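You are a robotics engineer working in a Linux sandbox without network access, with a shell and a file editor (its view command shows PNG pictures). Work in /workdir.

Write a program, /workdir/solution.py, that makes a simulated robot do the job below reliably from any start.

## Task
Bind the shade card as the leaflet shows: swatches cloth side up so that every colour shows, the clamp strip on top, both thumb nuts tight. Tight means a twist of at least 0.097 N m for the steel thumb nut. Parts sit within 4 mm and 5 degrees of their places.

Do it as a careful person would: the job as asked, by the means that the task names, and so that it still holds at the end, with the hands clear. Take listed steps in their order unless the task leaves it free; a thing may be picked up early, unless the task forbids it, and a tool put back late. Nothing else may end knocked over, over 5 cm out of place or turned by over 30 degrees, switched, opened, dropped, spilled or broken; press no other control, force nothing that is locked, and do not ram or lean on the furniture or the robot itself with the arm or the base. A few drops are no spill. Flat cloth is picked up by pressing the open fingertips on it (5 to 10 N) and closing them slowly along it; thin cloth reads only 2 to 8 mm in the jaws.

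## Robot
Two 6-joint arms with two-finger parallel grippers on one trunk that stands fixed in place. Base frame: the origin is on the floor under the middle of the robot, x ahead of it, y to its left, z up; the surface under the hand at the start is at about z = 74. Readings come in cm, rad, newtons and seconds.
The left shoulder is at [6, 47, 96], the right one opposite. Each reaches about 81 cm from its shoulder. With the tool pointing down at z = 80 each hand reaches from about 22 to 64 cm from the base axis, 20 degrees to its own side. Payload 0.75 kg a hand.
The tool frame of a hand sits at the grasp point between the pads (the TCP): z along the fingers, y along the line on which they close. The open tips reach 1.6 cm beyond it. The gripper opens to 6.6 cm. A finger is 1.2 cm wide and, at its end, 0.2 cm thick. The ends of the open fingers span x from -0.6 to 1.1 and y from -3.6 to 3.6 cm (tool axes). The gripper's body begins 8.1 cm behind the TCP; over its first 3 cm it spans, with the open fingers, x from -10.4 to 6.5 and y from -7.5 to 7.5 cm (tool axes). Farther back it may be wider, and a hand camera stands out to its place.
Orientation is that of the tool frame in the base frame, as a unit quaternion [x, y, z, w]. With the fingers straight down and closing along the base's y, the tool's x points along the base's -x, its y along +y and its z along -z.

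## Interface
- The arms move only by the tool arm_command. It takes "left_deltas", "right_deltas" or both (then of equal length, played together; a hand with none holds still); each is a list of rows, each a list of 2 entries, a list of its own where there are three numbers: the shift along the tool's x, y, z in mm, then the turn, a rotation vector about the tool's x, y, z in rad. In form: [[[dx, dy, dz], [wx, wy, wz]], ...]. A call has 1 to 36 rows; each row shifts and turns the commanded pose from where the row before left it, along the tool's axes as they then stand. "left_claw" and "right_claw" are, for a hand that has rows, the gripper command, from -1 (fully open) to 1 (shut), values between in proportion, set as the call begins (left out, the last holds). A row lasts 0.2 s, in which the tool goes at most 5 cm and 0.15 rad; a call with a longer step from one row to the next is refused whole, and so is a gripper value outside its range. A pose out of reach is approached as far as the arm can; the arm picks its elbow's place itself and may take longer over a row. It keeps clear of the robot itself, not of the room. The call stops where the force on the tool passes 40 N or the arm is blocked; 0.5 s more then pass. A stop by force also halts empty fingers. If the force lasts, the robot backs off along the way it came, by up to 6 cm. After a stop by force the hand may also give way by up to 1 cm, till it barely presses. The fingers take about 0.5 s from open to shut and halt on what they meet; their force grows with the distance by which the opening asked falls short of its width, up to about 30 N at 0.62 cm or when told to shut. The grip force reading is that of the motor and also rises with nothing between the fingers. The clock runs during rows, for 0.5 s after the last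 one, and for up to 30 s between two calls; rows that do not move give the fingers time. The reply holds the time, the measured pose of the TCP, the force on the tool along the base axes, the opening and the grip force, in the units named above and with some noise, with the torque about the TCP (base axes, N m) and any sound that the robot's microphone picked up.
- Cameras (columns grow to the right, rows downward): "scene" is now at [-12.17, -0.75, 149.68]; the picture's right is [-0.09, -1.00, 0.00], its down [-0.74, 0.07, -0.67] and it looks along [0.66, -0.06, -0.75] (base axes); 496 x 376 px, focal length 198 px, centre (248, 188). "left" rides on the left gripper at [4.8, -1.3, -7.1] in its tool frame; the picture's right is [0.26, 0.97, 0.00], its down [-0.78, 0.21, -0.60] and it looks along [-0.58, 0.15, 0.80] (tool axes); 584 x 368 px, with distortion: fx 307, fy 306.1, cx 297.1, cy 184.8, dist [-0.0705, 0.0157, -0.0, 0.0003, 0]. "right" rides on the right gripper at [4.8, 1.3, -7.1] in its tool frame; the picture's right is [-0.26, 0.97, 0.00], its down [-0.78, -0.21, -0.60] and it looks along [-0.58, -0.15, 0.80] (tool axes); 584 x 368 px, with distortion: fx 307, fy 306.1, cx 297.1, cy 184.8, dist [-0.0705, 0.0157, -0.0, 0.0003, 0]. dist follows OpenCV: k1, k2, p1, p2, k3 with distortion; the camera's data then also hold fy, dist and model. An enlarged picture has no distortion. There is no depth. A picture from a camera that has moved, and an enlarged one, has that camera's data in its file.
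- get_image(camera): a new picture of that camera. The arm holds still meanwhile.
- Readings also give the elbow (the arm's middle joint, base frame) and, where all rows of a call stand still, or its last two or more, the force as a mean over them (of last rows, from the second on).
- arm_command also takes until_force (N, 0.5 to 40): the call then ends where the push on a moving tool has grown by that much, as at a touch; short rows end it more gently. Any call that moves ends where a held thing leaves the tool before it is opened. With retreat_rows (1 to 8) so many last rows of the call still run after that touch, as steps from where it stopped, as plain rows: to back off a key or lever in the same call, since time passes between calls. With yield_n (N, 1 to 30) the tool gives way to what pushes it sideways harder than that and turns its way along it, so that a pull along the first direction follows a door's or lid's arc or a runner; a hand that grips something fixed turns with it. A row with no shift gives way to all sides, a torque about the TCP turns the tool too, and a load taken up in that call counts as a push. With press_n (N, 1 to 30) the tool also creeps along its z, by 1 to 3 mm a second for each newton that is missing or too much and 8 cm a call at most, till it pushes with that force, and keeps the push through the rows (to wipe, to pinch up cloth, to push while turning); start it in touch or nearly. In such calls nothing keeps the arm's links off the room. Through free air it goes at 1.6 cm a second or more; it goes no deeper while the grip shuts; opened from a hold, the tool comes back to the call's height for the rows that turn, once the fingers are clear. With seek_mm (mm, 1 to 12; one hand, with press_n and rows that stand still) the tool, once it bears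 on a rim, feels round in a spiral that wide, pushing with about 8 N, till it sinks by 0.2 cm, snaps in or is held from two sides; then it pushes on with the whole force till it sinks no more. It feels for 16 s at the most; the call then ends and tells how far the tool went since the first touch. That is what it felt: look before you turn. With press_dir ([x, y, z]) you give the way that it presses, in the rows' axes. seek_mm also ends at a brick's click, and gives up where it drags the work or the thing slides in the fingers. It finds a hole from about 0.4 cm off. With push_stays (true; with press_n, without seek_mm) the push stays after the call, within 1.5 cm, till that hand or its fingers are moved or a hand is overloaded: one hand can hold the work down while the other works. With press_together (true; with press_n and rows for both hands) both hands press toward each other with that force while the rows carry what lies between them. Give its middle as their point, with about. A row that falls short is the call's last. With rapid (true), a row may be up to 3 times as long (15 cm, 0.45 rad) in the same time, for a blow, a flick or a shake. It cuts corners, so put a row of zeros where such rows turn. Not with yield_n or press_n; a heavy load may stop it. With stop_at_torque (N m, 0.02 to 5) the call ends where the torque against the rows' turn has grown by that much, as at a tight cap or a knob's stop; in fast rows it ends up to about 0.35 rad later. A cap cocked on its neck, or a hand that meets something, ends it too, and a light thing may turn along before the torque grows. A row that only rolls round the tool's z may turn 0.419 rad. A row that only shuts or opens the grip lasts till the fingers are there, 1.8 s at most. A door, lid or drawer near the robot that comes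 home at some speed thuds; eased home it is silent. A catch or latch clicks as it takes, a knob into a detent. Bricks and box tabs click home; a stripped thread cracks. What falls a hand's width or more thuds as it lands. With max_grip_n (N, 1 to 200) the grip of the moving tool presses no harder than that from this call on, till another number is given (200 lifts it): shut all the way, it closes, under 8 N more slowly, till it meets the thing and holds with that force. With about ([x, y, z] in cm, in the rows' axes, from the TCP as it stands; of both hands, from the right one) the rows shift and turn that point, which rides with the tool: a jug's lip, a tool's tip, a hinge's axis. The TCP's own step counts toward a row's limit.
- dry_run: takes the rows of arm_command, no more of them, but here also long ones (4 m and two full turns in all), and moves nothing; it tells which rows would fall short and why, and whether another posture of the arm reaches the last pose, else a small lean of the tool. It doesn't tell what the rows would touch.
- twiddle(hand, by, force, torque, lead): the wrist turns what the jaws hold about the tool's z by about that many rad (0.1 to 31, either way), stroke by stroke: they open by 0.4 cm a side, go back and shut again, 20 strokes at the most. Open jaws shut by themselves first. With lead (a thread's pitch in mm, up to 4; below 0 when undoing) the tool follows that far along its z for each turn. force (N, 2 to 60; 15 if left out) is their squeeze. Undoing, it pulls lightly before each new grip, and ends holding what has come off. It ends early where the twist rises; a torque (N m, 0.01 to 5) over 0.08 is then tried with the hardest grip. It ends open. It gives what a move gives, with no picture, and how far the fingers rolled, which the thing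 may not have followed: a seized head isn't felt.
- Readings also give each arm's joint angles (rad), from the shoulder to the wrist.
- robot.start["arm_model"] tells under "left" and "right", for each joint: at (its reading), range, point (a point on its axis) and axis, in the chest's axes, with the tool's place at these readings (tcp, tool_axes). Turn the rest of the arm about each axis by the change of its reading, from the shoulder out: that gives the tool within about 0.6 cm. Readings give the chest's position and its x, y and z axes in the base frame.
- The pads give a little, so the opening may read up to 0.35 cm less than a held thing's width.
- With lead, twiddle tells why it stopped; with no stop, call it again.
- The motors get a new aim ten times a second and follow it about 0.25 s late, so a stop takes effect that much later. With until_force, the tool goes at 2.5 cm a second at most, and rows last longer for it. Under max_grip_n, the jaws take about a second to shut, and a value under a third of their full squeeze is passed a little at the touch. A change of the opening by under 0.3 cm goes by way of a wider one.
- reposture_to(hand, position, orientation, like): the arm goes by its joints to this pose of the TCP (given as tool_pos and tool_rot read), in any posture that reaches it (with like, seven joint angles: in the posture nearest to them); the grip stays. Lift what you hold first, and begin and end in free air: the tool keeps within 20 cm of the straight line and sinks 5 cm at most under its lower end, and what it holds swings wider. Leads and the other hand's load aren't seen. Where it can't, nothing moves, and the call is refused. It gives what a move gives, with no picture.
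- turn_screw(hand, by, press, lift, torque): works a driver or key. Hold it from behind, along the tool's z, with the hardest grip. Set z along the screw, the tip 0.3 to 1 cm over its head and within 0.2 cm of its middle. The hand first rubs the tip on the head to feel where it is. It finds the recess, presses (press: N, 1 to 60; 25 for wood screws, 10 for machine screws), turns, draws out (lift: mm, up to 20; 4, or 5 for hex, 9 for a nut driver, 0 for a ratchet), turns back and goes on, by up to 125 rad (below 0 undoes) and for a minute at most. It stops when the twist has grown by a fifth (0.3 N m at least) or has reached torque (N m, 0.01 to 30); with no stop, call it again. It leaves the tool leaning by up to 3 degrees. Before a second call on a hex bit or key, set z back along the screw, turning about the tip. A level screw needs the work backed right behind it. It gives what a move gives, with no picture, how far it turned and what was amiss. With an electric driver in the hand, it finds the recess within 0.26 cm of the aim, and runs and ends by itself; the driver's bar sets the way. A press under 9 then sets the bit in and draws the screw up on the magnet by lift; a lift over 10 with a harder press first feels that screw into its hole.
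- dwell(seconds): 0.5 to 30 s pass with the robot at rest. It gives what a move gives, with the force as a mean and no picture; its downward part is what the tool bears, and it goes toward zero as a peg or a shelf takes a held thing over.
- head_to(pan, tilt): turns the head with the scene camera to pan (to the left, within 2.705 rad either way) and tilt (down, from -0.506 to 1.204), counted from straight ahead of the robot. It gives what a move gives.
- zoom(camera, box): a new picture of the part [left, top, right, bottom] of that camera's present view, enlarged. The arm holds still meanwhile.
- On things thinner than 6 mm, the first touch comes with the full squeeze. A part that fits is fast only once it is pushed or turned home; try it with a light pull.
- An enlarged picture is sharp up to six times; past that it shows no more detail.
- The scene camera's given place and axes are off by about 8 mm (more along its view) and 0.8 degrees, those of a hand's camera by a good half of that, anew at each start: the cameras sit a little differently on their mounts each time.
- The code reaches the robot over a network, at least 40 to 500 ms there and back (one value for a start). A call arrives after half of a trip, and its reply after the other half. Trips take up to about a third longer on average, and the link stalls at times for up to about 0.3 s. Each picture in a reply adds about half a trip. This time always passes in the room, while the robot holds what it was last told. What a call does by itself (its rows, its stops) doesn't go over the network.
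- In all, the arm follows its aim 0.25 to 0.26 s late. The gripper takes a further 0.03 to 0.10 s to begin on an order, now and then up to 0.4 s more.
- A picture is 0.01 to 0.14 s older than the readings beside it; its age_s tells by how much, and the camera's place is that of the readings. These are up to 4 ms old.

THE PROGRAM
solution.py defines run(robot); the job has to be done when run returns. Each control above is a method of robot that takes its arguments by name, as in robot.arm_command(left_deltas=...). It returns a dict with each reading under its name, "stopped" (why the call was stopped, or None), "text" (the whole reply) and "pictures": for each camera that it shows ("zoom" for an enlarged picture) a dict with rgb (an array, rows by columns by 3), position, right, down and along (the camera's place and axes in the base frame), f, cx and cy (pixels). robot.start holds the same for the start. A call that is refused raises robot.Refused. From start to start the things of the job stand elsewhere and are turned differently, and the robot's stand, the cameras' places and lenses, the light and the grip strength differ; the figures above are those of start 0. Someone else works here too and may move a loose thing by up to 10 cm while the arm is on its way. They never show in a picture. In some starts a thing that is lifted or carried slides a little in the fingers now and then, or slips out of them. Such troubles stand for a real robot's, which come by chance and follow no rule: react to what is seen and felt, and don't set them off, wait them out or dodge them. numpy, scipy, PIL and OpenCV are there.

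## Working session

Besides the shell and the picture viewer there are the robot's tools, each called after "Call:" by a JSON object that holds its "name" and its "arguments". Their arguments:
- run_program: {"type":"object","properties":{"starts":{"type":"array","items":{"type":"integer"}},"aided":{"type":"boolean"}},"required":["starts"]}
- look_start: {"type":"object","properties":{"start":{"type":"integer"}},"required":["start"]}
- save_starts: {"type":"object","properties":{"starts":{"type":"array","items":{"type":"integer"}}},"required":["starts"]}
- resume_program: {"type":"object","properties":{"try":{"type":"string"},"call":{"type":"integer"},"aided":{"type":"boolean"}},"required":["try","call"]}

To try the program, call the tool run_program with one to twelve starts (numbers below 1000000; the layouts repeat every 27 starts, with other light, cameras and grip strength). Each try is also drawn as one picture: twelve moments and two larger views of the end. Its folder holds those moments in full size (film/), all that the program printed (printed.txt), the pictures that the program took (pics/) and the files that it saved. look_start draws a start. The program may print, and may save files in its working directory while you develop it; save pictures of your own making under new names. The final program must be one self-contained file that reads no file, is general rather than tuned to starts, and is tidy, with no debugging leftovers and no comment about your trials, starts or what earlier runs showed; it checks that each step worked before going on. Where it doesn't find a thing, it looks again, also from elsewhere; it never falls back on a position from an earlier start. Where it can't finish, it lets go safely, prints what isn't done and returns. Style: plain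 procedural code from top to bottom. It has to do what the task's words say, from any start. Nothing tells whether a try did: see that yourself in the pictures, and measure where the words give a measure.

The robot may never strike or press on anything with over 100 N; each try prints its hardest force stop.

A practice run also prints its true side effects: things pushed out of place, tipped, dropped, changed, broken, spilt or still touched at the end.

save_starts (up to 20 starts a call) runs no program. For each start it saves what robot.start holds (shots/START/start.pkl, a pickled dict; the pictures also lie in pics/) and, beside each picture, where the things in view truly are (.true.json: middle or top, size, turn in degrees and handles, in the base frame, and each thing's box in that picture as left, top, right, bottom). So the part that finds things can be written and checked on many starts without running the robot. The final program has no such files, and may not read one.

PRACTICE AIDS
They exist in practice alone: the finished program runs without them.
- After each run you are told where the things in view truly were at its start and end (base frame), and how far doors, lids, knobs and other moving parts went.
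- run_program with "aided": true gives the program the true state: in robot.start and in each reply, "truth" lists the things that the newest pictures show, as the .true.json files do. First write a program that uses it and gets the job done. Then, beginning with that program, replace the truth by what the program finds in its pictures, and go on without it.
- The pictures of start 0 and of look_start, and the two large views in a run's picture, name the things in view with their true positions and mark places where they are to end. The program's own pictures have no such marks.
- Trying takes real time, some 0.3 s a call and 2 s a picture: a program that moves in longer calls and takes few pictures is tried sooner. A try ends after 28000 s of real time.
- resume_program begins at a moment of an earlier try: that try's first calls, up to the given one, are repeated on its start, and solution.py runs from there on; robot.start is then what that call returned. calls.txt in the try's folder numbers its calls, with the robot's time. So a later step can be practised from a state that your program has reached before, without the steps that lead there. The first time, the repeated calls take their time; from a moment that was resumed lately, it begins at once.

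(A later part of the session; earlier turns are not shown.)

Call:
{"name": "run_program", "arguments": {"starts": [207,208,209,210,211,212,213,214,215,216,217,218]}}

```text
start 207: the program ran to its end; ended at 935 s after 395 calls; force stops 0; side effects: none; picture: runs/032_start207/film.png
truly, at the start (base frame, cm): shade card base middle [57.1, -3.0, 77.3], turned 100.0 degrees; blue swatch middle [53.8, -26.8, 76.6], turned -90.0 degrees; red swatch middle [53.9, 12.7, 76.6], turned -90.0 degrees; green swatch middle [51.9, 32.7, 76.6], turned -90.0 degrees; yellow swatch middle [50.8, -16.3, 76.6], turned -90.0 degrees; grey swatch middle [49.9, 22.7, 76.6], turned -90.0 degrees; clamp strip middle [57.8, -37.8, 76.6], turned -90.0 degrees; steel thumb nut middle [64.8, -39.8, 75.9], turned 65.0 degrees; steel thumb nut middle [38.5, -20.3, 75.9], turned -153.0 degrees; pink face towel middle [44.4, -57.6, 76.3], its own corners [[52.6, -57.9, 75.7], [50.3, -65.5, 74.7], [46.8, -67.8, 75.8], [36.8, -50.2, 81.9]], 38% lying open; swatch board middle [53.8, -1.8, 75.2], turned -90.0 degrees; towel basket middle [54.5, -58.6, 77.0], turned -90.0 degrees
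truly, at the end (base frame, cm): shade card base middle [30.3, 2.4, 76.1], turned 165.0 degrees; blue swatch middle [30.2, 2.1, 75.4], turned 165.0 degrees; red swatch middle [29.9, 0.8, 75.7], turned 165.0 degrees; green swatch middle [29.5, -0.6, 76.0], turned 165.0 degrees; yellow swatch middle [29.1, -1.9, 76.3], turned 165.0 degrees; grey swatch middle [28.8, -3.3, 76.6], turned 165.0 degrees; clamp strip middle [28.1, -5.7, 77.0], turned 165.0 degrees; steel thumb nut middle [30.1, -6.2, 78.0], turned 133.0 degrees; pink face towel middle [44.4, -57.6, 76.3], its own corners [[52.6, -57.9, 75.7], [50.3, -65.5, 74.7], [46.8, -67.8, 75.8], [36.8, -50.2, 81.9]], 38% lying open; towel basket middle [54.5, -58.6, 77.0], turned -90.0 degrees; green face towel middle [63.2, -58.9, 76.9], its own corners [[57.7, -51.2, 75.7], [62.2, -58.4, 74.7], [71.9, -67.7, 79.5], [63.5, -49.5, 76.9]], 29% lying open
The shade card is bound and both nuts are tight.

start 208: the program ran to its end; ended at 899 s after 403 calls; force stops 0; side effects: none; picture: runs/032_start208/film.png
truly, at the start (base frame, cm): shade card base middle [37.2, 13.3, 77.1], turned 170.0 degrees; blue swatch middle [54.2, -19.3, 76.6], turned -90.0 degrees; red swatch middle [54.4, 20.2, 76.6], turned -90.0 degrees; green swatch middle [52.4, 40.2, 76.6], turned -90.0 degrees; yellow swatch middle [51.3, -8.8, 76.6], turned -90.0 degrees; grey swatch middle [50.4, 30.2, 76.6], turned -90.0 degrees; clamp strip middle [58.2, -30.3, 76.6], turned -90.0 degrees; steel thumb nut middle [65.7, -35.9, 75.9], turned -178.0 degrees; steel thumb nut middle [47.0, -26.2, 75.9], turned 178.0 degrees; swatch board middle [54.3, 5.7, 75.2], turned -90.0 degrees; pink face towel middle [44.4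, -52.6, 76.3], its own corners [[52.6, -52.9, 75.7], [50.3, -60.5, 74.7], [46.8, -62.8, 75.8], [36.8, -45.2, 81.9]], 38% lying open; shade card leaflet middle [82.6, 3.9, 87.3], turned -92.0 degrees; towel basket middle [54.5, -53.6, 77.0], turned -90.0 degrees
truly, at the end (base frame, cm): shade card base middle [28.5, -1.2, 76.1], turned 170.0 degrees; blue swatch middle [28.4, -1.6, 75.4], turned 171.0 degrees; red swatch middle [28.2, -2.9, 75.7], turned 170.0 degrees; green swatch middle [28.0, -4.3, 76.0], turned 170.0 degrees; yellow swatch middle [27.8, -5.6, 76.3], turned 170.0 degrees; grey swatch middle [27.5, -7.0, 76.6], turned 170.0 degrees; clamp strip middle [27.1, -9.5, 77.0], turned 170.0 degrees; steel thumb nut middle [25.1, -9.2, 78.0], turned -133.0 degrees; steel thumb nut middle [29.1, -9.8, 78.0], turned -147.0 degrees; pink face towel middle [44.4, -52.6, 76.3], its own corners [[52.6, -52.9, 75.7], [50.3, -60.5, 74.7], [46.8, -62.8, 75.8], [36.8, -45.2, 81.9]], 38% lying open; towel basket middle [54.5, -53.6, 77.0], turned -90.0 degrees; green face towel middle [63.2, -53.9, 76.9], its own corners [[57.7, -46.2, 75.7], [62.2, -53.4, 74.7], [71.9, -62.7, 79.5], [63.5, -44.5, 76.9]], 29% lying open
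The shade card is bound and both nuts are tight.

start 209: the program ran to its end; ended at 1069 s after 428 calls; force stops 0; side effects: none; picture: runs/032_start209/film.png
truly, at the start (base frame, cm): shade card base middle [45.2, -3.4, 77.3], turned -90.0 degrees; blue swatch middle [50.8, -24.0, 76.6], turned -92.0 degrees; red swatch middle [52.1, 15.5, 76.6], turned -92.0 degrees; green swatch middle [50.8, 35.5, 76.6], turned -92.0 degrees; yellow swatch middle [48.1, -13.4, 76.6], turned -92.0 degrees; grey swatch middle [48.5, 25.6, 76.6], turned -92.0 degrees; clamp strip middle [54.4, -35.2, 76.6], turned -92.0 degrees; steel thumb nut middle [60.9, -35.8, 75.9], turned -76.0 degrees; steel thumb nut middle [60.6, -17.9, 75.9], turned -115.0 degrees; swatch board middle [51.6, 1.0, 75.2], turned -92.0 degrees; pink face towel middle [44.4, -57.6, 76.3], its own corners [[52.6, -57.9, 75.7], [50.3, -65.5, 74.7], [46.9, -67.7, 75.8], [36.8, -50.1, 81.9]], 38% lying open
truly, at the end (base frame, cm): shade card base middle [29.4, 2.6, 76.1], turned -1.0 degrees; blue swatch middle [29.4, 2.9, 75.4], turned -1.0 degrees; red swatch middle [29.4, 4.3, 75.7], turned -1.0 degrees; green swatch middle [29.5, 5.7, 76.0], turned -1.0 degrees; yellow swatch middle [29.4, 7.1, 76.3], turned -1.0 degrees; grey swatch middle [29.5, 8.5, 76.6], turned -1.0 degrees; clamp strip middle [29.5, 11.0, 77.0], turned -1.0 degrees; steel thumb nut middle [27.6, 11.1, 78.0], turned 28.0 degrees; steel thumb nut middle [31.6, 11.0, 78.0], turned -75.0 degrees; pink face towel middle [44.4, -57.6, 76.3], its own corners [[52.6, -57.9, 75.7], [50.3, -65.5, 74.7], [46.9, -67.7, 75.8], [36.8, -50.1, 81.9]], 38% lying open; towel basket middle [54.5, -58.6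, 77.0], turned -90.0 degrees; green face towel middle [63.2, -58.9, 76.9], its own corners [[57.7, -51.1, 75.7], [62.2, -58.4, 74.7], [71.9, -67.7, 79.5], [63.5, -49.5, 76.9]], 29% lying open
The shade card is bound and both nuts are tight.

start 210: the program ran to its end; ended at 947 s after 388 calls; force stops 0; side effects: none; picture: runs/032_start210/film.png
truly, at the start (base frame, cm): shade card base middle [55.0, 3.0, 77.3], turned -90.0 degrees; blue swatch middle [55.0, -22.0, 76.6], turned -90.0 degrees; red swatch middle [55.0, 17.5, 76.6], turned -90.0 degrees; green swatch middle [53.0, 37.5, 76.6], turned -90.0 degrees; yellow swatch middle [52.0, -11.5, 76.6], turned -90.0 degrees; grey swatch middle [51.0, 27.5, 76.6], turned -90.0 degrees; clamp strip middle [59.0, -33.0, 76.6], turned -90.0 degrees; steel thumb nut middle [50.2, -34.0, 75.9], turned -101.0 degrees; steel thumb nut middle [36.7, -32.1, 74.7], turned -66.0 degrees; swatch board middle [55.0, 3.0, 75.2], turned -90.0 degrees; pink face towel middle [44.4, -52.6, 76.3], its own corners [[52.6, -52.9, 75.7], [50.3, -60.6, 74.7], [46.8, -62.8, 75.8], [36.8, -45.2, 81.9]], 38% lying open; towel basket middle [54.5, -53.6, 77.0], turned -90.0 degrees
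truly, at the end (base frame, cm): shade card base middle [30.4, -4.1, 76.1], turned 172.0 degrees; blue swatch middle [30.3, -4.4, 75.4], turned 173.0 degrees; red swatch middle [30.2, -5.8, 75.7], turned 172.0 degrees; green swatch middle [30.1, -7.2, 76.0], turned 172.0 degrees; yellow swatch middle [29.8, -8.6, 76.3], turned 171.0 degrees; grey swatch middle [29.7, -10.0, 76.6], turned 172.0 degrees; clamp strip middle [29.3, -12.4, 77.0], turned 172.0 degrees; steel thumb nut middle [31.3, -12.7, 78.0], turned -126.0 degrees; steel thumb nut middle [27.3, -12.1, 78.0], turned -32.0 degrees; pink face towel middle [44.4, -52.6, 76.3], its own corners [[52.6, -52.9, 75.7], [50.3, -60.6, 74.7], [46.8, -62.8, 75.8], [36.8, -45.2, 81.9]], 38% lying open; towel basket middle [54.5, -53.6, 77.0], turned -90.0 degrees; green face towel middle [63.2, -54.0, 76.9], its own corners [[57.7, -46.2, 75.7], [62.2, -53.4, 74.7], [71.9, -62.7, 79.5], [63.5, -44.5, 76.9]], 29% lying open
The shade card is bound and both nuts are tight.

start 211: the program ran to its end; ended at 917 s after 381 calls; force stops 0; side effects: none; picture: runs/032_start211/film.png
truly, at the start (base frame, cm): shade card base middle [55.0, 3.0, 77.3], turned -90.0 degrees; blue swatch middle [55.0, -22.0, 76.6], turned -90.0 degrees; red swatch middle [55.0, 17.5, 76.6], turned -90.0 degrees; green swatch middle [53.0, 37.5, 76.6], turned -90.0 degrees; yellow swatch middle [52.0, -11.5, 76.6], turned -90.0 degrees; grey swatch middle [51.0, 27.5, 76.6], turned -90.0 degrees; clamp strip middle [59.0, -33.0, 76.6], turned -90.0 degrees; steel thumb nut middle [53.4, -29.2, 75.9], turned -175.0 degrees; steel thumb nut middle [40.4, -36.6, 75.9], turned 146.0 degrees; pink face towel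 middle [44.4, -52.6, 76.3], its own corners [[52.6, -52.9, 75.7], [50.3, -60.5, 74.7], [46.9, -62.7, 75.8], [36.8, -45.1, 81.9]], 38% lying open; swatch board middle [55.0, 3.0, 75.2], turned -90.0 degrees; towel basket middle [54.5, -53.6, 77.0], turned -90.0 degrees
truly, at the end (base frame, cm): shade card base middle [31.9, -1.6, 76.1], turned 170.0 degrees; blue swatch middle [31.9, -2.0, 75.4], turned 170.0 degrees; red swatch middle [31.7, -3.2, 75.7], turned 170.0 degrees; green swatch middle [31.4, -4.6, 76.0], turned 170.0 degrees; yellow swatch middle [31.1, -6.0, 76.3], turned 170.0 degrees; grey swatch middle [30.9, -7.4, 76.6], turned 170.0 degrees; clamp strip middle [30.5, -9.8, 77.0], turned 170.0 degrees; steel thumb nut middle [32.4, -10.2, 78.0], turned -127.0 degrees; steel thumb nut middle [28.5, -9.5, 78.0], turned -171.0 degrees; pink face towel middle [44.4, -52.6, 76.3], its own corners [[52.6, -52.9, 75.7], [50.3, -60.5, 74.7], [46.9, -62.7, 75.8], [36.8, -45.1, 81.9]], 38% lying open; towel basket middle [54.5, -53.6, 77.0], turned -90.0 degrees; green face towel middle [63.2, -53.9, 76.9], its own corners [[57.7, -46.2, 75.7], [62.2, -53.4, 74.7], [71.9, -62.7, 79.5], [63.5, -44.5, 76.9]], 29% lying open
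The shade card is bound and both nuts are tight.

start 212: the program ran to its end; ended at 1141 s after 446 calls; force stops 0; side effects: none; picture: runs/032_start212/film.png
truly, at the start (base frame, cm): shade card base middle [36.9, -1.6, 77.1], turned 19.0 degrees; blue swatch middle [55.0, -22.0, 76.6], turned -90.0 degrees; red swatch middle [55.0, 17.5, 76.6], turned -90.0 degrees; green swatch middle [53.0, 37.5, 76.6], turned -90.0 degrees; yellow swatch middle [52.0, -11.5, 76.6], turned -90.0 degrees; grey swatch middle [51.0, 27.5, 76.6], turned -90.0 degrees; clamp strip middle [59.0, -33.0, 76.6], turned -90.0 degrees; steel thumb nut middle [51.2, -29.3, 75.9], turned 91.0 degrees; pink face towel middle [44.4, -52.6, 76.3], its own corners [[52.6, -52.9, 75.7], [50.3, -60.5, 74.7], [46.9, -62.7, 75.8], [36.8, -45.1, 81.9]], 38% lying open; swatch board middle [55.0, 3.0, 75.2], turned -90.0 degrees; towel basket middle [54.5, -53.6, 77.0], turned -90.0 degrees; green face towel middle [63.2, -54.0, 76.9], its own corners [[57.7, -46.2, 75.7], [62.2, -53.4, 74.7], [71.9, -62.7, 79.5], [63.5, -44.5, 76.9]], 29% lying open; red sock middle [80.4, -40.9, 74.7], its own corners (two of the hem, then the upper outer ends) [[85.9, -22.6, 75.5], [71.5, -40.7, 74.8], [80.8, -61.0, 74.8], [88.0, -57.2, 75.1]], the middle of its top edge [81.5, -38.7, 74.6], 100% lying open; red sock middle [80.4, -40.9, 74.2], its own corners (two of the hem, then the upper outer ends) [[85.9, -22.5, 74.5], [71.5, -40.7, 74.2], [80.8, -61.1, 74.2], [88.1, -57.3, 74.2]], the middle of its top edge [81.6, -38.7, 74.2], 100% lying open
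truly, at the end (base frame, cm): shade card base middle [31.7, 3.8, 76.1], turned 14.0 degrees; blue swatch middle [31.6, 4.1, 75.4], turned 14.0 degrees; red swatch middle [31.3, 5.4, 75.7], turned 14.0 degrees; green swatch middle [30.9, 6.8, 76.0], turned 14.0 degrees; yellow swatch middle [30.6, 8.2, 76.3], turned 13.0 degrees; grey swatch middle [30.3, 9.5, 76.6], turned 13.0 degrees; clamp strip middle [29.7, 12.0, 77.0], turned 13.0 degrees; steel thumb nut middle [31.6, 12.5, 78.0], turned -161.0 degrees; steel thumb nut middle [27.7, 11.5, 78.0], turned -37.0 degrees; pink face towel middle [44.4, -52.6, 76.3], its own corners [[52.6, -52.9, 75.7], [50.3, -60.5, 74.7], [46.9, -62.7, 75.8], [36.8, -45.1, 81.9]], 38% lying open; towel basket middle [54.5, -53.6, 77.0], turned -90.0 degrees; green face towel middle [63.2, -54.0, 76.9], its own corners [[57.7, -46.2, 75.7], [62.2, -53.4, 74.7], [71.9, -62.7, 79.5], [63.5, -44.5, 76.9]], 29% lying open
The shade card is bound and both nuts are tight.

start 213: the program ran to its end; ended at 1057 s after 423 calls; force stops 0; side effects: none; picture: runs/032_start213/film.png
truly, at the start (base frame, cm): shade card base middle [55.8, 5.8, 77.3], turned 77.0 degrees; blue swatch middle [52.9, -19.2, 76.6], turned -87.0 degrees; red swatch middle [50.4, 20.2, 76.6], turned -87.0 degrees; green swatch middle [47.2, 40.1, 76.6], turned -87.0 degrees; yellow swatch middle [49.2, -8.9, 76.6], turned -87.0 degrees; grey swatch middle [45.8, 30.0, 76.6], turned -87.0 degrees; clamp strip middle [57.5, -29.9, 76.6], turned -87.0 degrees; steel thumb nut middle [40.8, 0.5, 75.9], turned -46.0 degrees; steel thumb nut middle [41.4, -13.3, 75.9], turned 98.0 degrees; swatch board middle [51.3, 5.7, 75.2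], turned -87.0 degrees
truly, at the end (base frame, cm): shade card base middle [30.7, -0.8, 76.1], turned -178.0 degrees; blue swatch middle [30.7, -1.1, 75.4], turned -177.0 degrees; red swatch middle [30.8, -2.5, 75.7], turned -178.0 degrees; green swatch middle [30.9, -3.9, 76.0], turned -178.0 degrees; yellow swatch middle [31.0, -5.3, 76.3], turned -178.0 degrees; grey swatch middle [31.0, -6.7, 76.6], turned -178.0 degrees; clamp strip middle [31.1, -9.2, 77.0], turned -178.0 degrees; steel thumb nut middle [33.1, -9.1, 78.0], turned -83.0 degrees; steel thumb nut middle [29.1, -9.3, 78.0], turned 137.0 degrees; pink face towel middle [44.4, -52.6, 76.3], its own corners [[52.6, -52.9, 75.7], [50.3, -60.5, 74.7], [46.8, -62.8, 75.8], [36.8, -45.2, 81.9]], 38% lying open; towel basket middle [54.5, -53.6, 77.0], turned -90.0 degrees; green face towel middle [63.2, -53.9, 76.9], its own corners [[57.7, -46.2, 75.7], [62.2, -53.4, 74.7], [71.9, -62.7, 79.5], [63.5, -44.5, 76.9]], 29% lying open
The shade card is bound and both nuts are tight.

start 214: the program ran to its end; ended at 1423 s after 568 calls; force stops 0; side effects: none; picture: runs/032_start214/film.png
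truly, at the start (base frame, cm): shade card base middle [50.0, 4.3, 77.3], turned -105.0 degrees; blue swatch middle [54.4, -19.7, 76.6], turned -90.0 degrees; red swatch middle [54.5, 19.8, 76.6], turned -90.0 degrees; green swatch middle [52.6, 39.8, 76.6], turned -90.0 degrees; yellow swatch middle [51.4, -9.2, 76.6], turned -90.0 degrees; grey swatch middle [50.5, 29.8, 76.6], turned -90.0 degrees; clamp strip middle [58.4, -30.7, 76.6], turned -90.0 degrees; steel thumb nut middle [59.2, -25.4, 75.9], turned 168.0 degrees; steel thumb nut middle [53.2, -32.8, 75.9], turned -180.0 degrees; pink face towel middle [44.4, -52.6, 76.3], its own corners [[52.6, -52.9, 75.7], [50.3, -60.5, 74.7], [46.9, -62.7, 75.8], [36.8, -45.1, 81.9]], 38% lying open; swatch board middle [54.5, 5.3, 75.2], turned -90.0 degrees; towel basket middle [54.5, -53.6, 77.0], turned -90.0 degrees
truly, at the end (base frame, cm): shade card base middle [30.3, -1.9, 76.1], turned -179.0 degrees; blue swatch middle [30.4, -2.2, 75.4], turned -179.0 degrees; red swatch middle [30.3, -3.6, 75.7], turned -179.0 degrees; green swatch middle [30.3, -5.1, 76.0], turned -179.0 degrees; yellow swatch middle [30.4, -6.4, 76.3], turned -180.0 degrees; grey swatch middle [30.4, -7.8, 76.6], turned -180.0 degrees; clamp strip middle [30.4, -10.3, 77.0], turned -180.0 degrees; steel thumb nut middle [32.4, -10.3, 78.0], turned 142.0 degrees; steel thumb nut middle [28.4, -10.3, 78.0], turned -131.0 degrees; pink face towel middle [44.4, -52.6, 76.3], its own corners [[52.6, -52.9, 75.7], [50.3, -60.5, 74.7], [46.9, -62.7, 75.8], [36.8, -45.1, 81.9]], 38% lying open; towel basket middle [54.5, -53.6, 77.0], turned -90.0 degrees; green face towel middle [63.2, -53.9, 76.9], its own corners [[57.7, -46.1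, 75.7], [62.2, -53.4, 74.7], [71.9, -62.7, 79.5], [63.5, -44.5, 76.9]], 29% lying open
The shade card is bound and both nuts are tight.

start 215: the program ran to its end; ended at 973 s after 396 calls; force stops 0; side effects: none; picture: runs/032_start215/film.png
truly, at the start (base frame, cm): shade card base middle [46.1, 4.2, 77.3], turned -93.0 degrees; blue swatch middle [52.3, -18.7, 76.6], turned -92.0 degrees; red swatch middle [53.6, 20.8, 76.6], turned -92.0 degrees; green swatch middle [52.2, 40.8, 76.6], turned -92.0 degrees; yellow swatch middle [49.7, -8.1, 76.6], turned -92.0 degrees; grey swatch middle [49.9, 30.9, 76.6], turned -92.0 degrees; clamp strip middle [56.0, -29.8, 76.6], turned -92.0 degrees; steel thumb nut middle [49.3, -31.1, 75.9], turned 126.0 degrees; steel thumb nut middle [45.7, -37.1, 75.9], turned -144.0 degrees; swatch board middle [53.1, 6.3, 75.2], turned -92.0 degrees
truly, at the end (base frame, cm): shade card base middle [30.1, -1.8, 76.1], turned 172.0 degrees; blue swatch middle [30.0, -2.2, 75.4], turned 172.0 degrees; red swatch middle [29.9, -3.6, 75.7], turned 172.0 degrees; green swatch middle [29.7, -4.9, 76.0], turned 172.0 degrees; yellow swatch middle [29.5, -6.3, 76.3], turned 172.0 degrees; grey swatch middle [29.4, -7.7, 76.6], turned 172.0 degrees; clamp strip middle [28.9, -10.2, 77.0], turned 172.0 degrees; steel thumb nut middle [27.0, -9.9, 78.0], turned -173.0 degrees; steel thumb nut middle [31.0, -10.4, 78.0], turned 26.0 degrees; pink face towel middle [44.4, -52.6, 76.3], its own corners [[52.6, -52.9, 75.7], [50.3, -60.5, 74.7], [46.8, -62.8, 75.8], [36.8, -45.2, 81.9]], 38% lying open; towel basket middle [54.5, -53.6, 77.0], turned -90.0 degrees; green face towel middle [63.2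, -53.9, 76.9], its own corners [[57.7, -46.2, 75.7], [62.2, -53.4, 74.7], [71.9, -62.7, 79.5], [63.5, -44.5, 76.9]], 29% lying open
The shade card is bound and both nuts are tight.

start 216: the program ran to its end; ended at 1067 s after 459 calls; force stops 0; side effects: none; picture: runs/032_start216/film.png
truly, at the start (base frame, cm): shade card base middle [55.0, 3.0, 77.3], turned -90.0 degrees; blue swatch middle [55.0, -22.0, 76.6], turned -90.0 degrees; red swatch middle [55.0, 17.5, 76.6], turned -90.0 degrees; green swatch middle [53.0, 37.5, 76.6], turned -90.0 degrees; yellow swatch middle [52.0, -11.5, 76.6], turned -90.0 degrees; grey swatch middle [51.0, 27.5, 76.6], turned -90.0 degrees; clamp strip middle [59.0, -33.0, 76.6], turned -90.0 degrees; steel thumb nut middle [66.1, -35.1, 75.9], turned 132.0 degrees; steel thumb nut middle [42.5, -21.1, 75.9], turned -129.0 degrees; swatch board middle [55.0, 3.0, 75.2], turned -90.0 degrees
truly, at the end (base frame, cm): shade card base middle [31.4, -1.4, 76.1], turned 169.0 degrees; blue swatch middle [31.4, -1.7, 75.4], turned 169.0 degrees; red swatch middle [31.1, -3.1, 75.7], turned 169.0 degrees; green swatch middle [30.9, -4.5, 76.0], turned 169.0 degrees; yellow swatch middle [30.6, -5.9, 76.3], turned 169.0 degrees; grey swatch middle [30.3, -7.2, 76.6], turned 168.0 degrees; clamp strip middle [29.9, -9.6, 77.0], turned 168.0 degrees; steel thumb nut middle [31.8, -10.0, 78.0], turned -20.0 degrees; steel thumb nut middle [27.8, -9.3, 78.0], turned 45.0 degrees; pink face towel middle [44.4, -52.6, 76.3], its own corners [[52.6, -52.9, 75.7], [50.3, -60.6, 74.7], [46.8, -62.8, 75.8], [36.8, -45.2, 81.9]], 38% lying open; towel basket middle [54.5, -53.6, 77.0], turned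 -90.0 degrees; green face towel middle [63.2, -54.0, 76.9], its own corners [[57.7, -46.2, 75.7], [62.2, -53.4, 74.7], [71.9, -62.7, 79.5], [63.5, -44.5, 76.9]], 29% lying open
The shade card is bound and both nuts are tight.

start 217: the program ran to its end; ended at 1058 s after 440 calls; force stops 0; side effects: none; picture: runs/032_start217/film.png
truly, at the start (base frame, cm): shade card base middle [55.0, 3.0, 77.3], turned -90.0 degrees; blue swatch middle [55.0, -22.0, 76.6], turned -90.0 degrees; red swatch middle [55.0, 17.5, 76.6], turned -90.0 degrees; green swatch middle [53.0, 37.5, 76.6], turned -90.0 degrees; yellow swatch middle [52.0, -11.5, 76.6], turned -90.0 degrees; grey swatch middle [51.0, 27.5, 76.6], turned -90.0 degrees; clamp strip middle [59.0, -33.0, 76.6], turned -90.0 degrees; steel thumb nut middle [52.2, -5.9, 75.9], turned 19.0 degrees; swatch board middle [55.0, 3.0, 75.2], turned -90.0 degrees; pink face towel middle [44.4, -52.6, 76.3], its own corners [[52.6, -52.9, 75.7], [50.3, -60.6, 74.7], [46.8, -62.8, 75.8], [36.8, -45.2, 81.9]], 38% lying open
truly, at the end (base frame, cm): shade card base middle [31.4, -4.2, 76.1], turned 169.0 degrees; blue swatch middle [31.3, -4.5, 75.4], turned 170.0 degrees; red swatch middle [31.1, -5.9, 75.7], turned 170.0 degrees; green swatch middle [30.9, -7.3, 76.0], turned 169.0 degrees; yellow swatch middle [30.6, -8.7, 76.3], turned 169.0 degrees; grey swatch middle [30.4, -10.0, 76.6], turned 169.0 degrees; clamp strip middle [29.9, -12.5, 77.0], turned 169.0 degrees; steel thumb nut middle [27.9, -12.1, 78.0], turned -9.0 degrees; steel thumb nut middle [31.8, -12.8, 78.0], turned -161.0 degrees; pink face towel middle [44.4, -52.6, 76.3], its own corners [[52.6,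 -52.9, 75.7], [50.3, -60.6, 74.7], [46.8, -62.8, 75.8], [36.8, -45.2, 81.9]], 38% lying open; towel basket middle [54.5, -53.6, 77.0], turned -90.0 degrees; green face towel middle [63.2, -54.0, 76.9], its own corners [[57.7, -46.2, 75.7], [62.2, -53.4, 74.7], [71.9, -62.7, 79.5], [63.5, -44.5, 76.9]], 29% lying open
The shade card is bound and both nuts are tight.

start 218: the program ran to its end; ended at 1145 s after 454 calls; force stops 0; side effects: none; picture: runs/032_start218/film.png
truly, at the start (base frame, cm): shade card base middle [57.4, 0.8, 77.3], turned -83.0 degrees; blue swatch middle [55.0, -22.0, 76.6], turned -90.0 degrees; red swatch middle [55.0, 17.5, 76.6], turned -90.0 degrees; green swatch middle [53.0, 37.5, 76.6], turned -90.0 degrees; yellow swatch middle [52.0, -11.5, 76.6], turned -90.0 degrees; grey swatch middle [51.0, 27.5, 76.6], turned -90.0 degrees; clamp strip middle [59.0, -33.0, 76.6], turned -90.0 degrees; steel thumb nut middle [37.5, -35.6, 74.7], turned 88.0 degrees; steel thumb nut middle [67.8, -17.4, 75.9], turned -56.0 degrees; swatch board middle [55.0, 3.0, 75.2], turned -90.0 degrees
truly, at the end (base frame, cm): shade card base middle [32.2, 2.6, 76.1], turned 10.0 degrees; blue swatch middle [32.1, 2.9, 75.4], turned 10.0 degrees; red swatch middle [31.9, 4.3, 75.7], turned 10.0 degrees; green swatch middle [31.7, 5.7, 76.0], turned 11.0 degrees; yellow swatch middle [31.4, 7.1, 76.3], turned 10.0 degrees; grey swatch middle [31.2, 8.4, 76.6], turned 10.0 degrees; clamp strip middle [30.7, 10.9, 77.0], turned 10.0 degrees; steel thumb nut middle [28.7, 10.5, 78.0], turned -52.0 degrees; steel thumb nut middle [32.7, 11.3, 78.0], turned -146.0 degrees; pink face towel middle [44.4, -52.6,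 76.3], its own corners [[52.6, -52.9, 75.7], [50.3, -60.5, 74.7], [46.9, -62.7, 75.8], [36.8, -45.1, 81.9]], 38% lying open; towel basket middle [54.5, -53.6, 77.0], turned -90.0 degrees; green face towel middle [63.2, -53.9, 76.9], its own corners [[57.7, -46.2, 75.7], [62.2, -53.4, 74.7], [71.9, -62.7, 79.5], [63.5, -44.5, 76.9]], 29% lying open
The shade card is bound and both nuts are tight.
```

View /workdir/runs/032_start207/film.png

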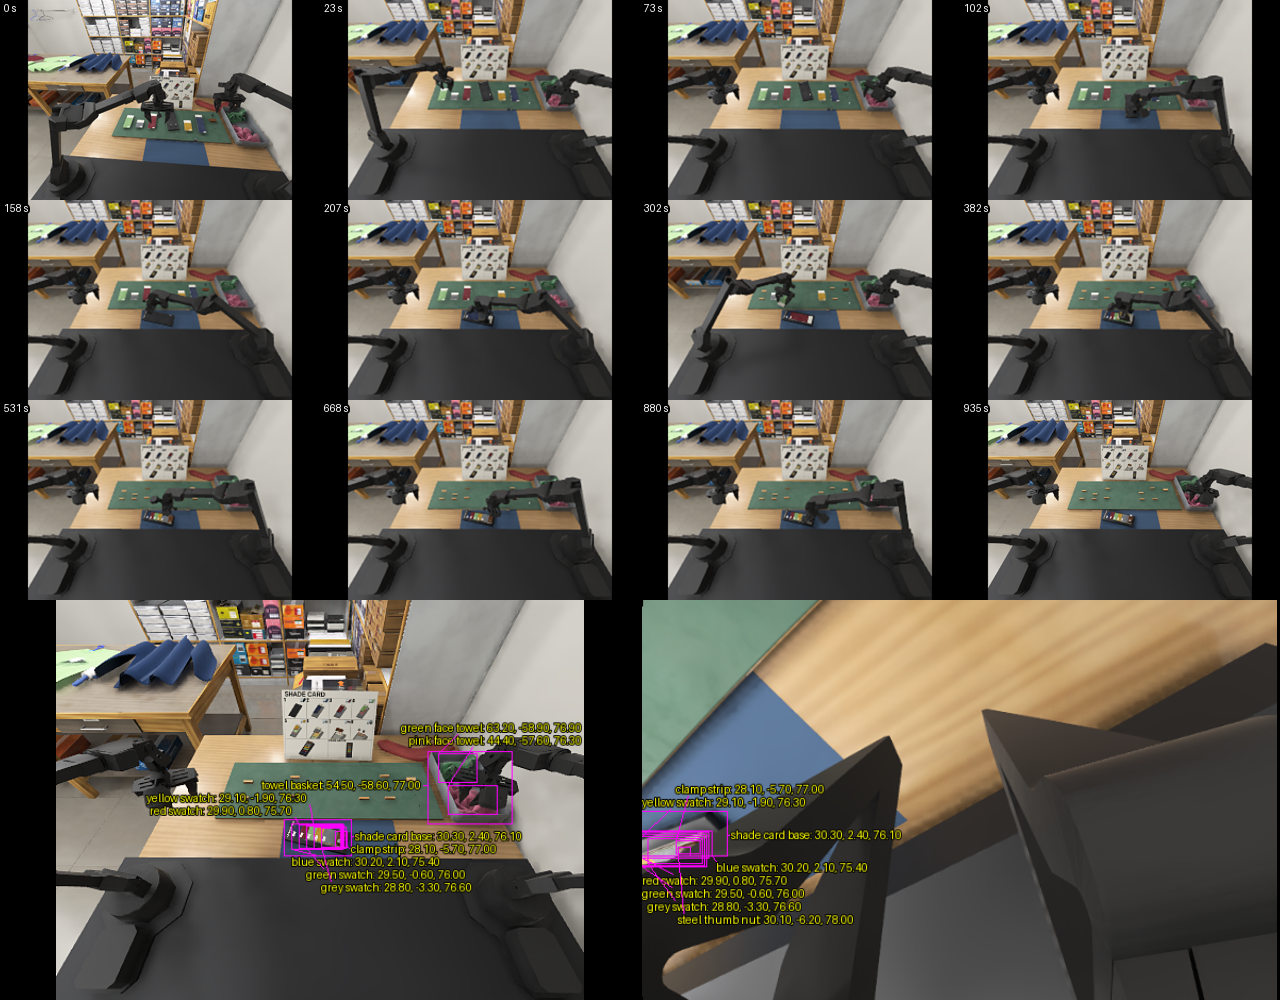

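```bash
cd /workdir; ls runs/032_start207 runs/032_start207/film; ls runs/032_start207/pics | tail -4; tail -12 runs/032_start207/calls.txt | cut -c1-260; cat runs/032_start207/printed.txt
```

```text
runs/032_start207:
calls.txt
film
film.png
pics
printed.txt
solution.py

runs/032_start207/film:
00_0s.png
01_23s.png
02_73s.png
03_102s.png
04_158s.png
05_207s.png
06_302s.png
07_382s.png
08_531s.png
09_668s.png
10_880s.png
11_935s.png
417_zoom.json
417_zoom.png
434_zoom.json
434_zoom.png
384 916.4 s reposture_to
385 919.0 s arm_command
386 919.1 s zoom
387 921.0 s arm_command
388 922.4 s arm_command
389 924.2 s arm_command
390 925.0 s arm_command
391 925.9 s arm_command
392 926.7 s arm_command
393 928.0 s arm_command
394 929.9 s arm_command
395 934.9 s arm_command
The shade card is bound and both nuts are tight.
```

```bash
cd /workdir; for s in 207 208 214; do ls runs/032_start$s/pics | grep png | tr '\n' ' ' | cut -c1-900; echo; done; cat mont.py; ls runs | head -12; ls runs/001*/pics runs/002*/pics | grep png | head -40 | tr '\n' ' '
```

```text
000_left.png 000_right.png 000_scene.png 005_scene.png 006_zoom.png 007_zoom.png 010_left.png 012_left.png 015_left.png 017_left.png 020_left.png 026_right.png 028_right.png 031_right.png 033_right.png 036_right.png 040_zoom.png 041_zoom.png 042_zoom.png 043_zoom.png 044_zoom.png 048_right.png 061_right.png 071_right.png 080_right.png 084_right.png 086_right.png 092_right.png 093_zoom.png 106_zoom.png 107_right.png 111_left.png 113_left.png 122_left.png 123_zoom.png 137_zoom.png 138_left.png 142_left.png 144_left.png 152_left.png 153_zoom.png 170_zoom.png 171_left.png 176_right.png 178_right.png 184_right.png 185_zoom.png 197_zoom.png 198_right.png 202_left.png 204_left.png 212_left.png 213_zoom.png 225_zoom.png 226_left.png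 230_right.png 232_right.png 239_right.png 240_zoom.png 251_zoom.png 252_right.png 255_zoom.png 257_zoom.png 265_zoom.png 272_zoom.png 275_zoom.png 283_zoom.png 290_z

000_left.png 000_right.png 000_scene.png 005_scene.png 006_zoom.png 007_zoom.png 010_left.png 012_left.png 015_left.png 017_left.png 020_left.png 026_right.png 028_right.png 031_right.png 033_right.png 036_right.png 040_zoom.png 041_zoom.png 042_zoom.png 043_zoom.png 044_zoom.png 048_right.png 062_right.png 064_right.png 067_right.png 073_right.png 074_zoom.png 091_zoom.png 092_right.png 096_left.png 098_left.png 107_left.png 108_zoom.png 118_zoom.png 119_left.png 123_left.png 125_left.png 132_left.png 133_zoom.png 145_zoom.png 146_left.png 151_right.png 153_right.png 160_right.png 161_zoom.png 171_zoom.png 172_right.png 175_left.png 178_left.png 185_left.png 186_zoom.png 195_zoom.png 196_left.png 201_right.png 203_right.png 209_right.png 210_zoom.png 212_right.png 213_zoom.png 220_zoom.png 221_right.png 224_zoom.png 226_zoom.png 232_zoom.png 238_zoom.png 241_zoom.png 249_zoom.png 259_zo

000_left.png 000_right.png 000_scene.png 005_scene.png 006_zoom.png 007_zoom.png 010_left.png 012_left.png 015_left.png 017_left.png 020_left.png 026_right.png 028_right.png 031_right.png 033_right.png 036_right.png 040_zoom.png 041_zoom.png 042_zoom.png 043_zoom.png 045_zoom.png 048_left.png 060_left.png 076_left.png 085_left.png 096_left.png 101_right.png 103_right.png 110_right.png 111_zoom.png 123_zoom.png 124_right.png 128_left.png 130_left.png 142_zoom.png 143_zoom.png 146_left.png 148_left.png 150_left.png 161_left.png 163_left.png 177_left.png 179_left.png 190_left.png 192_left.png 200_left.png 201_zoom.png 214_zoom.png 215_left.png 218_left.png 221_left.png 231_left.png 232_zoom.png 243_zoom.png 244_left.png 248_right.png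 250_right.png 252_right.png 258_right.png 259_zoom.png 266_zoom.png 267_right.png 271_left.png 273_left.png 281_left.png 282_zoom.png 292_zoom.png 293_left.png

import sys
from PIL import Image, ImageDraw
def mont(files,out,cols=2,scale=1.0):
    ims=[Image.open(f).convert('RGB') if isinstance(f,str) else Image.fromarray(f) for f in files]
    ims=[i.resize((int(i.width*scale),int(i.height*scale)),Image.LANCZOS) for i in ims]
    w=max(i.width for i in ims);h=max(i.height for i in ims)
    rows=(len(ims)+cols-1)//cols
    M=Image.new('RGB',(w*cols,h*rows))
    d=ImageDraw.Draw(M)
    for k,i in enumerate(ims):
        M.paste(i,((k%cols)*w,(k//cols)*h))
        if isinstance(files[k],str): d.text(((k%cols)*w+2,(k//cols)*h+2),'/'.join(files[k].split('/')[-3:]).replace('pics/',''),fill=(255,255,0))
    M.save(out)
if __name__=='__main__':
    mont(sys.argv[4:],sys.argv[1],int(sys.argv[2]),float(sys.argv[3]))
003_start0
004_start0
005_start17
005_start44
006_start10
006_start2
006_start21
006_start23
007_start15
008_start14
009_start17
009_start71ls: cannot access 'runs/001*/pics': No such file or directory
ls: cannot access 'runs/002*/pics': No such file or directory
```

```bash
cd /workdir; ls runs/032_start207/pics | grep png | tail -22 | tr '\n' ' '; python mont.py m.png 4 0.55 $(ls runs/032_start207/pics/*.png | tail -16); ls runs/003_start0/pics | grep png | tr '\n' ' '
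```

```text
272_zoom.png 275_zoom.png 283_zoom.png 290_zoom.png 300_zoom.png 307_zoom.png 313_zoom.png 320_zoom.png 328_zoom.png 345_zoom.png 347_zoom.png 352_zoom.png 360_zoom.png 363_zoom.png 371_zoom.png 379_zoom.png 386_zoom.png 394_zoom.png 402_zoom.png 410_zoom.png 417_zoom.png 434_zoom.png 000_left.png 000_right.png 000_scene.png 001_zoom.png 002_zoom.png 003_zoom.png 004_zoom.png 005_zoom.png 006_zoom.png 007_zoom.png 008_zoom.png 009_zoom.png 
```

View /workdir/m.png

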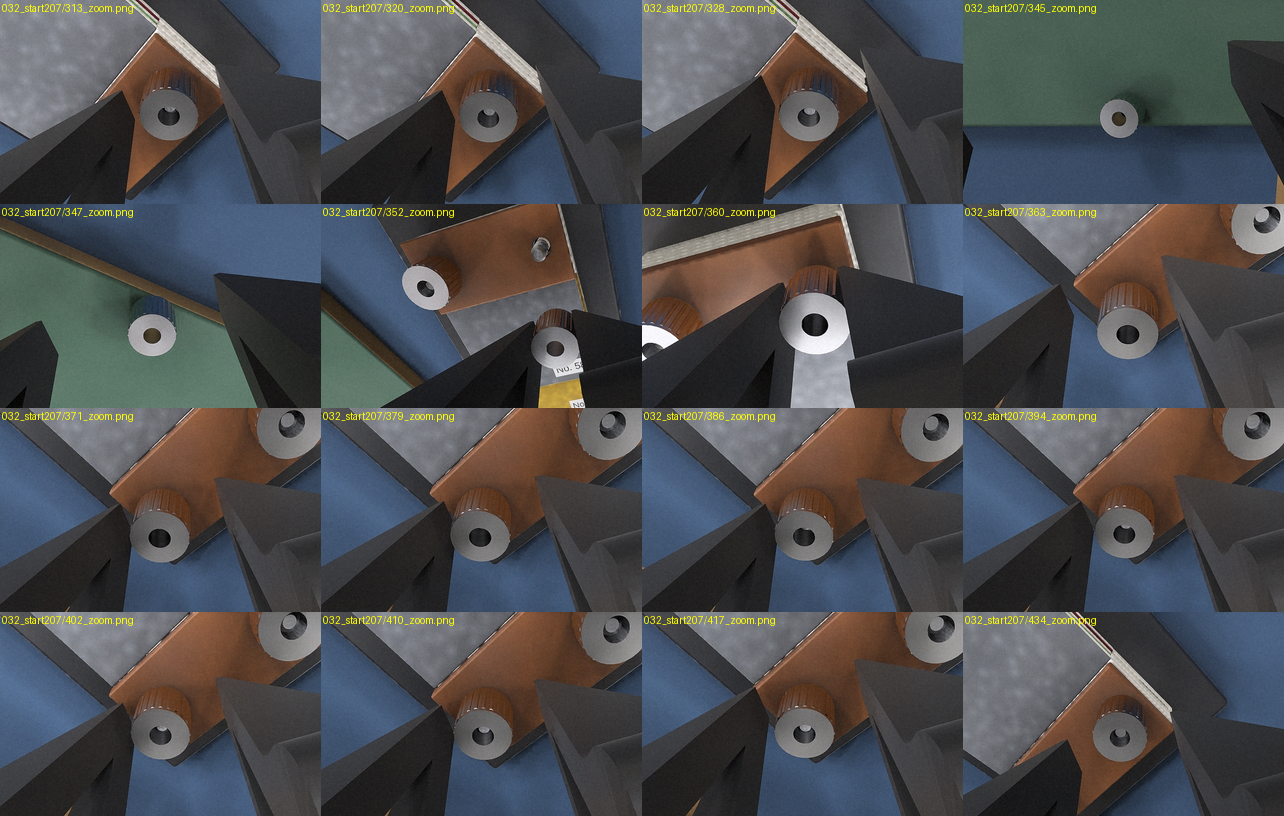

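```bash
cd /workdir; grep -h -v -E "^[0-9]+ [0-9.]+ s [a-z_]+$" runs/032_start*/calls.txt | cut -c1-150 | sort | uniq -c | head; cd runs/032_start214/pics; python ../../../mont.py ../../../m.png 4 0.55 128_left.png 130_left.png 142_zoom.png 143_zoom.png 146_left.png 148_left.png 150_left.png 161_left.png 163_left.png 177_left.png 179_left.png 190_left.png 192_left.png 200_left.png 215_left.png 218_left.png; ls | grep png | tail -62 | tr '\n' ' '
```

```text
250_right.png 252_right.png 258_right.png 259_zoom.png 266_zoom.png 267_right.png 271_left.png 273_left.png 281_left.png 282_zoom.png 292_zoom.png 293_left.png 298_right.png 300_right.png 305_right.png 306_zoom.png 316_zoom.png 317_right.png 319_zoom.png 321_zoom.png 333_zoom.png 335_right.png 337_zoom.png 339_zoom.png 352_zoom.png 354_zoom.png 359_zoom.png 364_zoom.png 367_zoom.png 376_zoom.png 384_zoom.png 392_zoom.png 400_zoom.png 412_zoom.png 415_zoom.png 429_zoom.png 432_zoom.png 443_zoom.png 445_zoom.png 452_zoom.png 456_zoom.png 459_zoom.png 468_zoom.png 476_zoom.png 484_zoom.png 492_zoom.png 499_zoom.png 507_zoom.png 515_zoom.png 528_zoom.png 530_zoom.png 536_zoom.png 541_zoom.png 544_zoom.png 552_zoom.png 562_zoom.png 569_zoom.png 576_zoom.png 584_zoom.png 592_zoom.png 598_zoom.png 616_zoom.png 
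```

View /workdir/m.png

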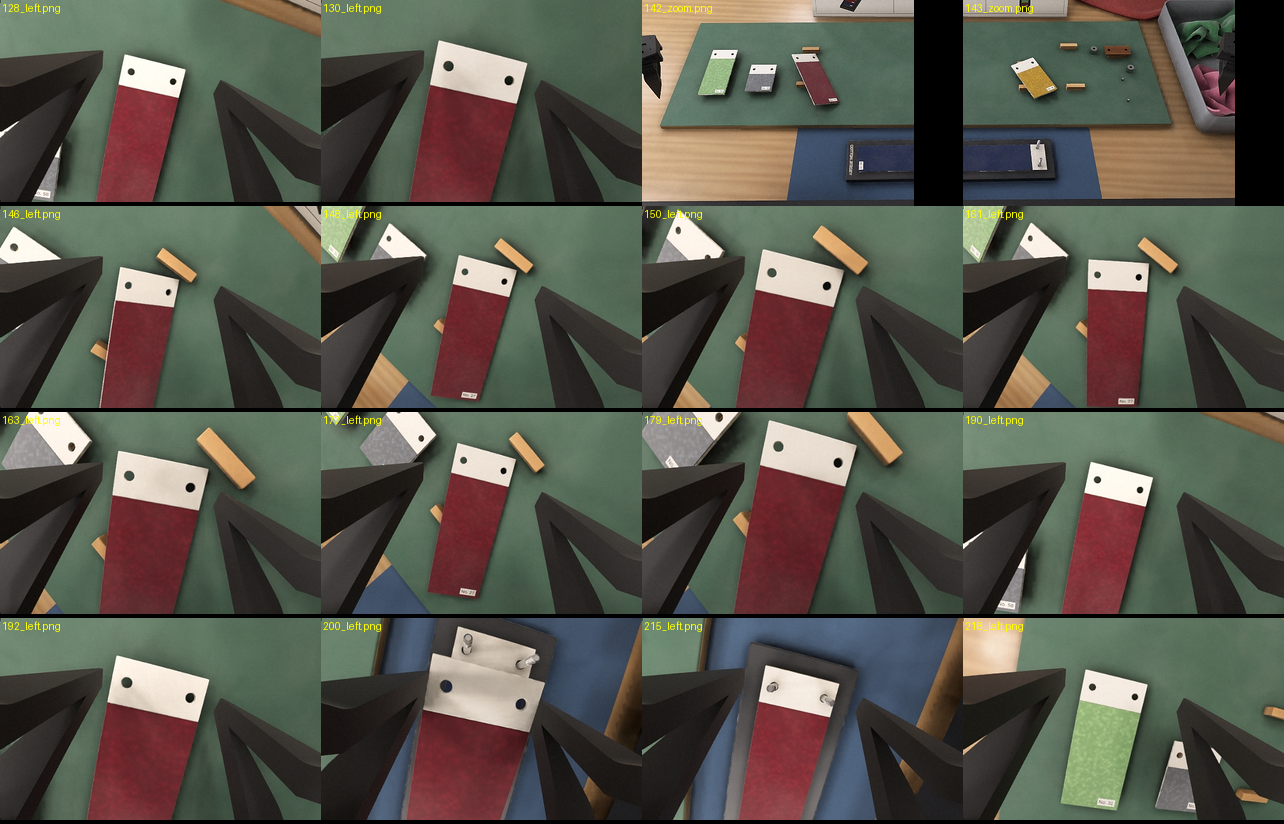

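```bash
cd /workdir/runs/032_start214/pics; python ../../../mont.py ../../../m.png 4 0.55 043_zoom.png 045_zoom.png 048_left.png 060_left.png 076_left.png 085_left.png 096_left.png 101_right.png 392_zoom.png 400_zoom.png 412_zoom.png 415_zoom.png 429_zoom.png 432_zoom.png 443_zoom.png 445_zoom.png
```

```text
(no output)
```

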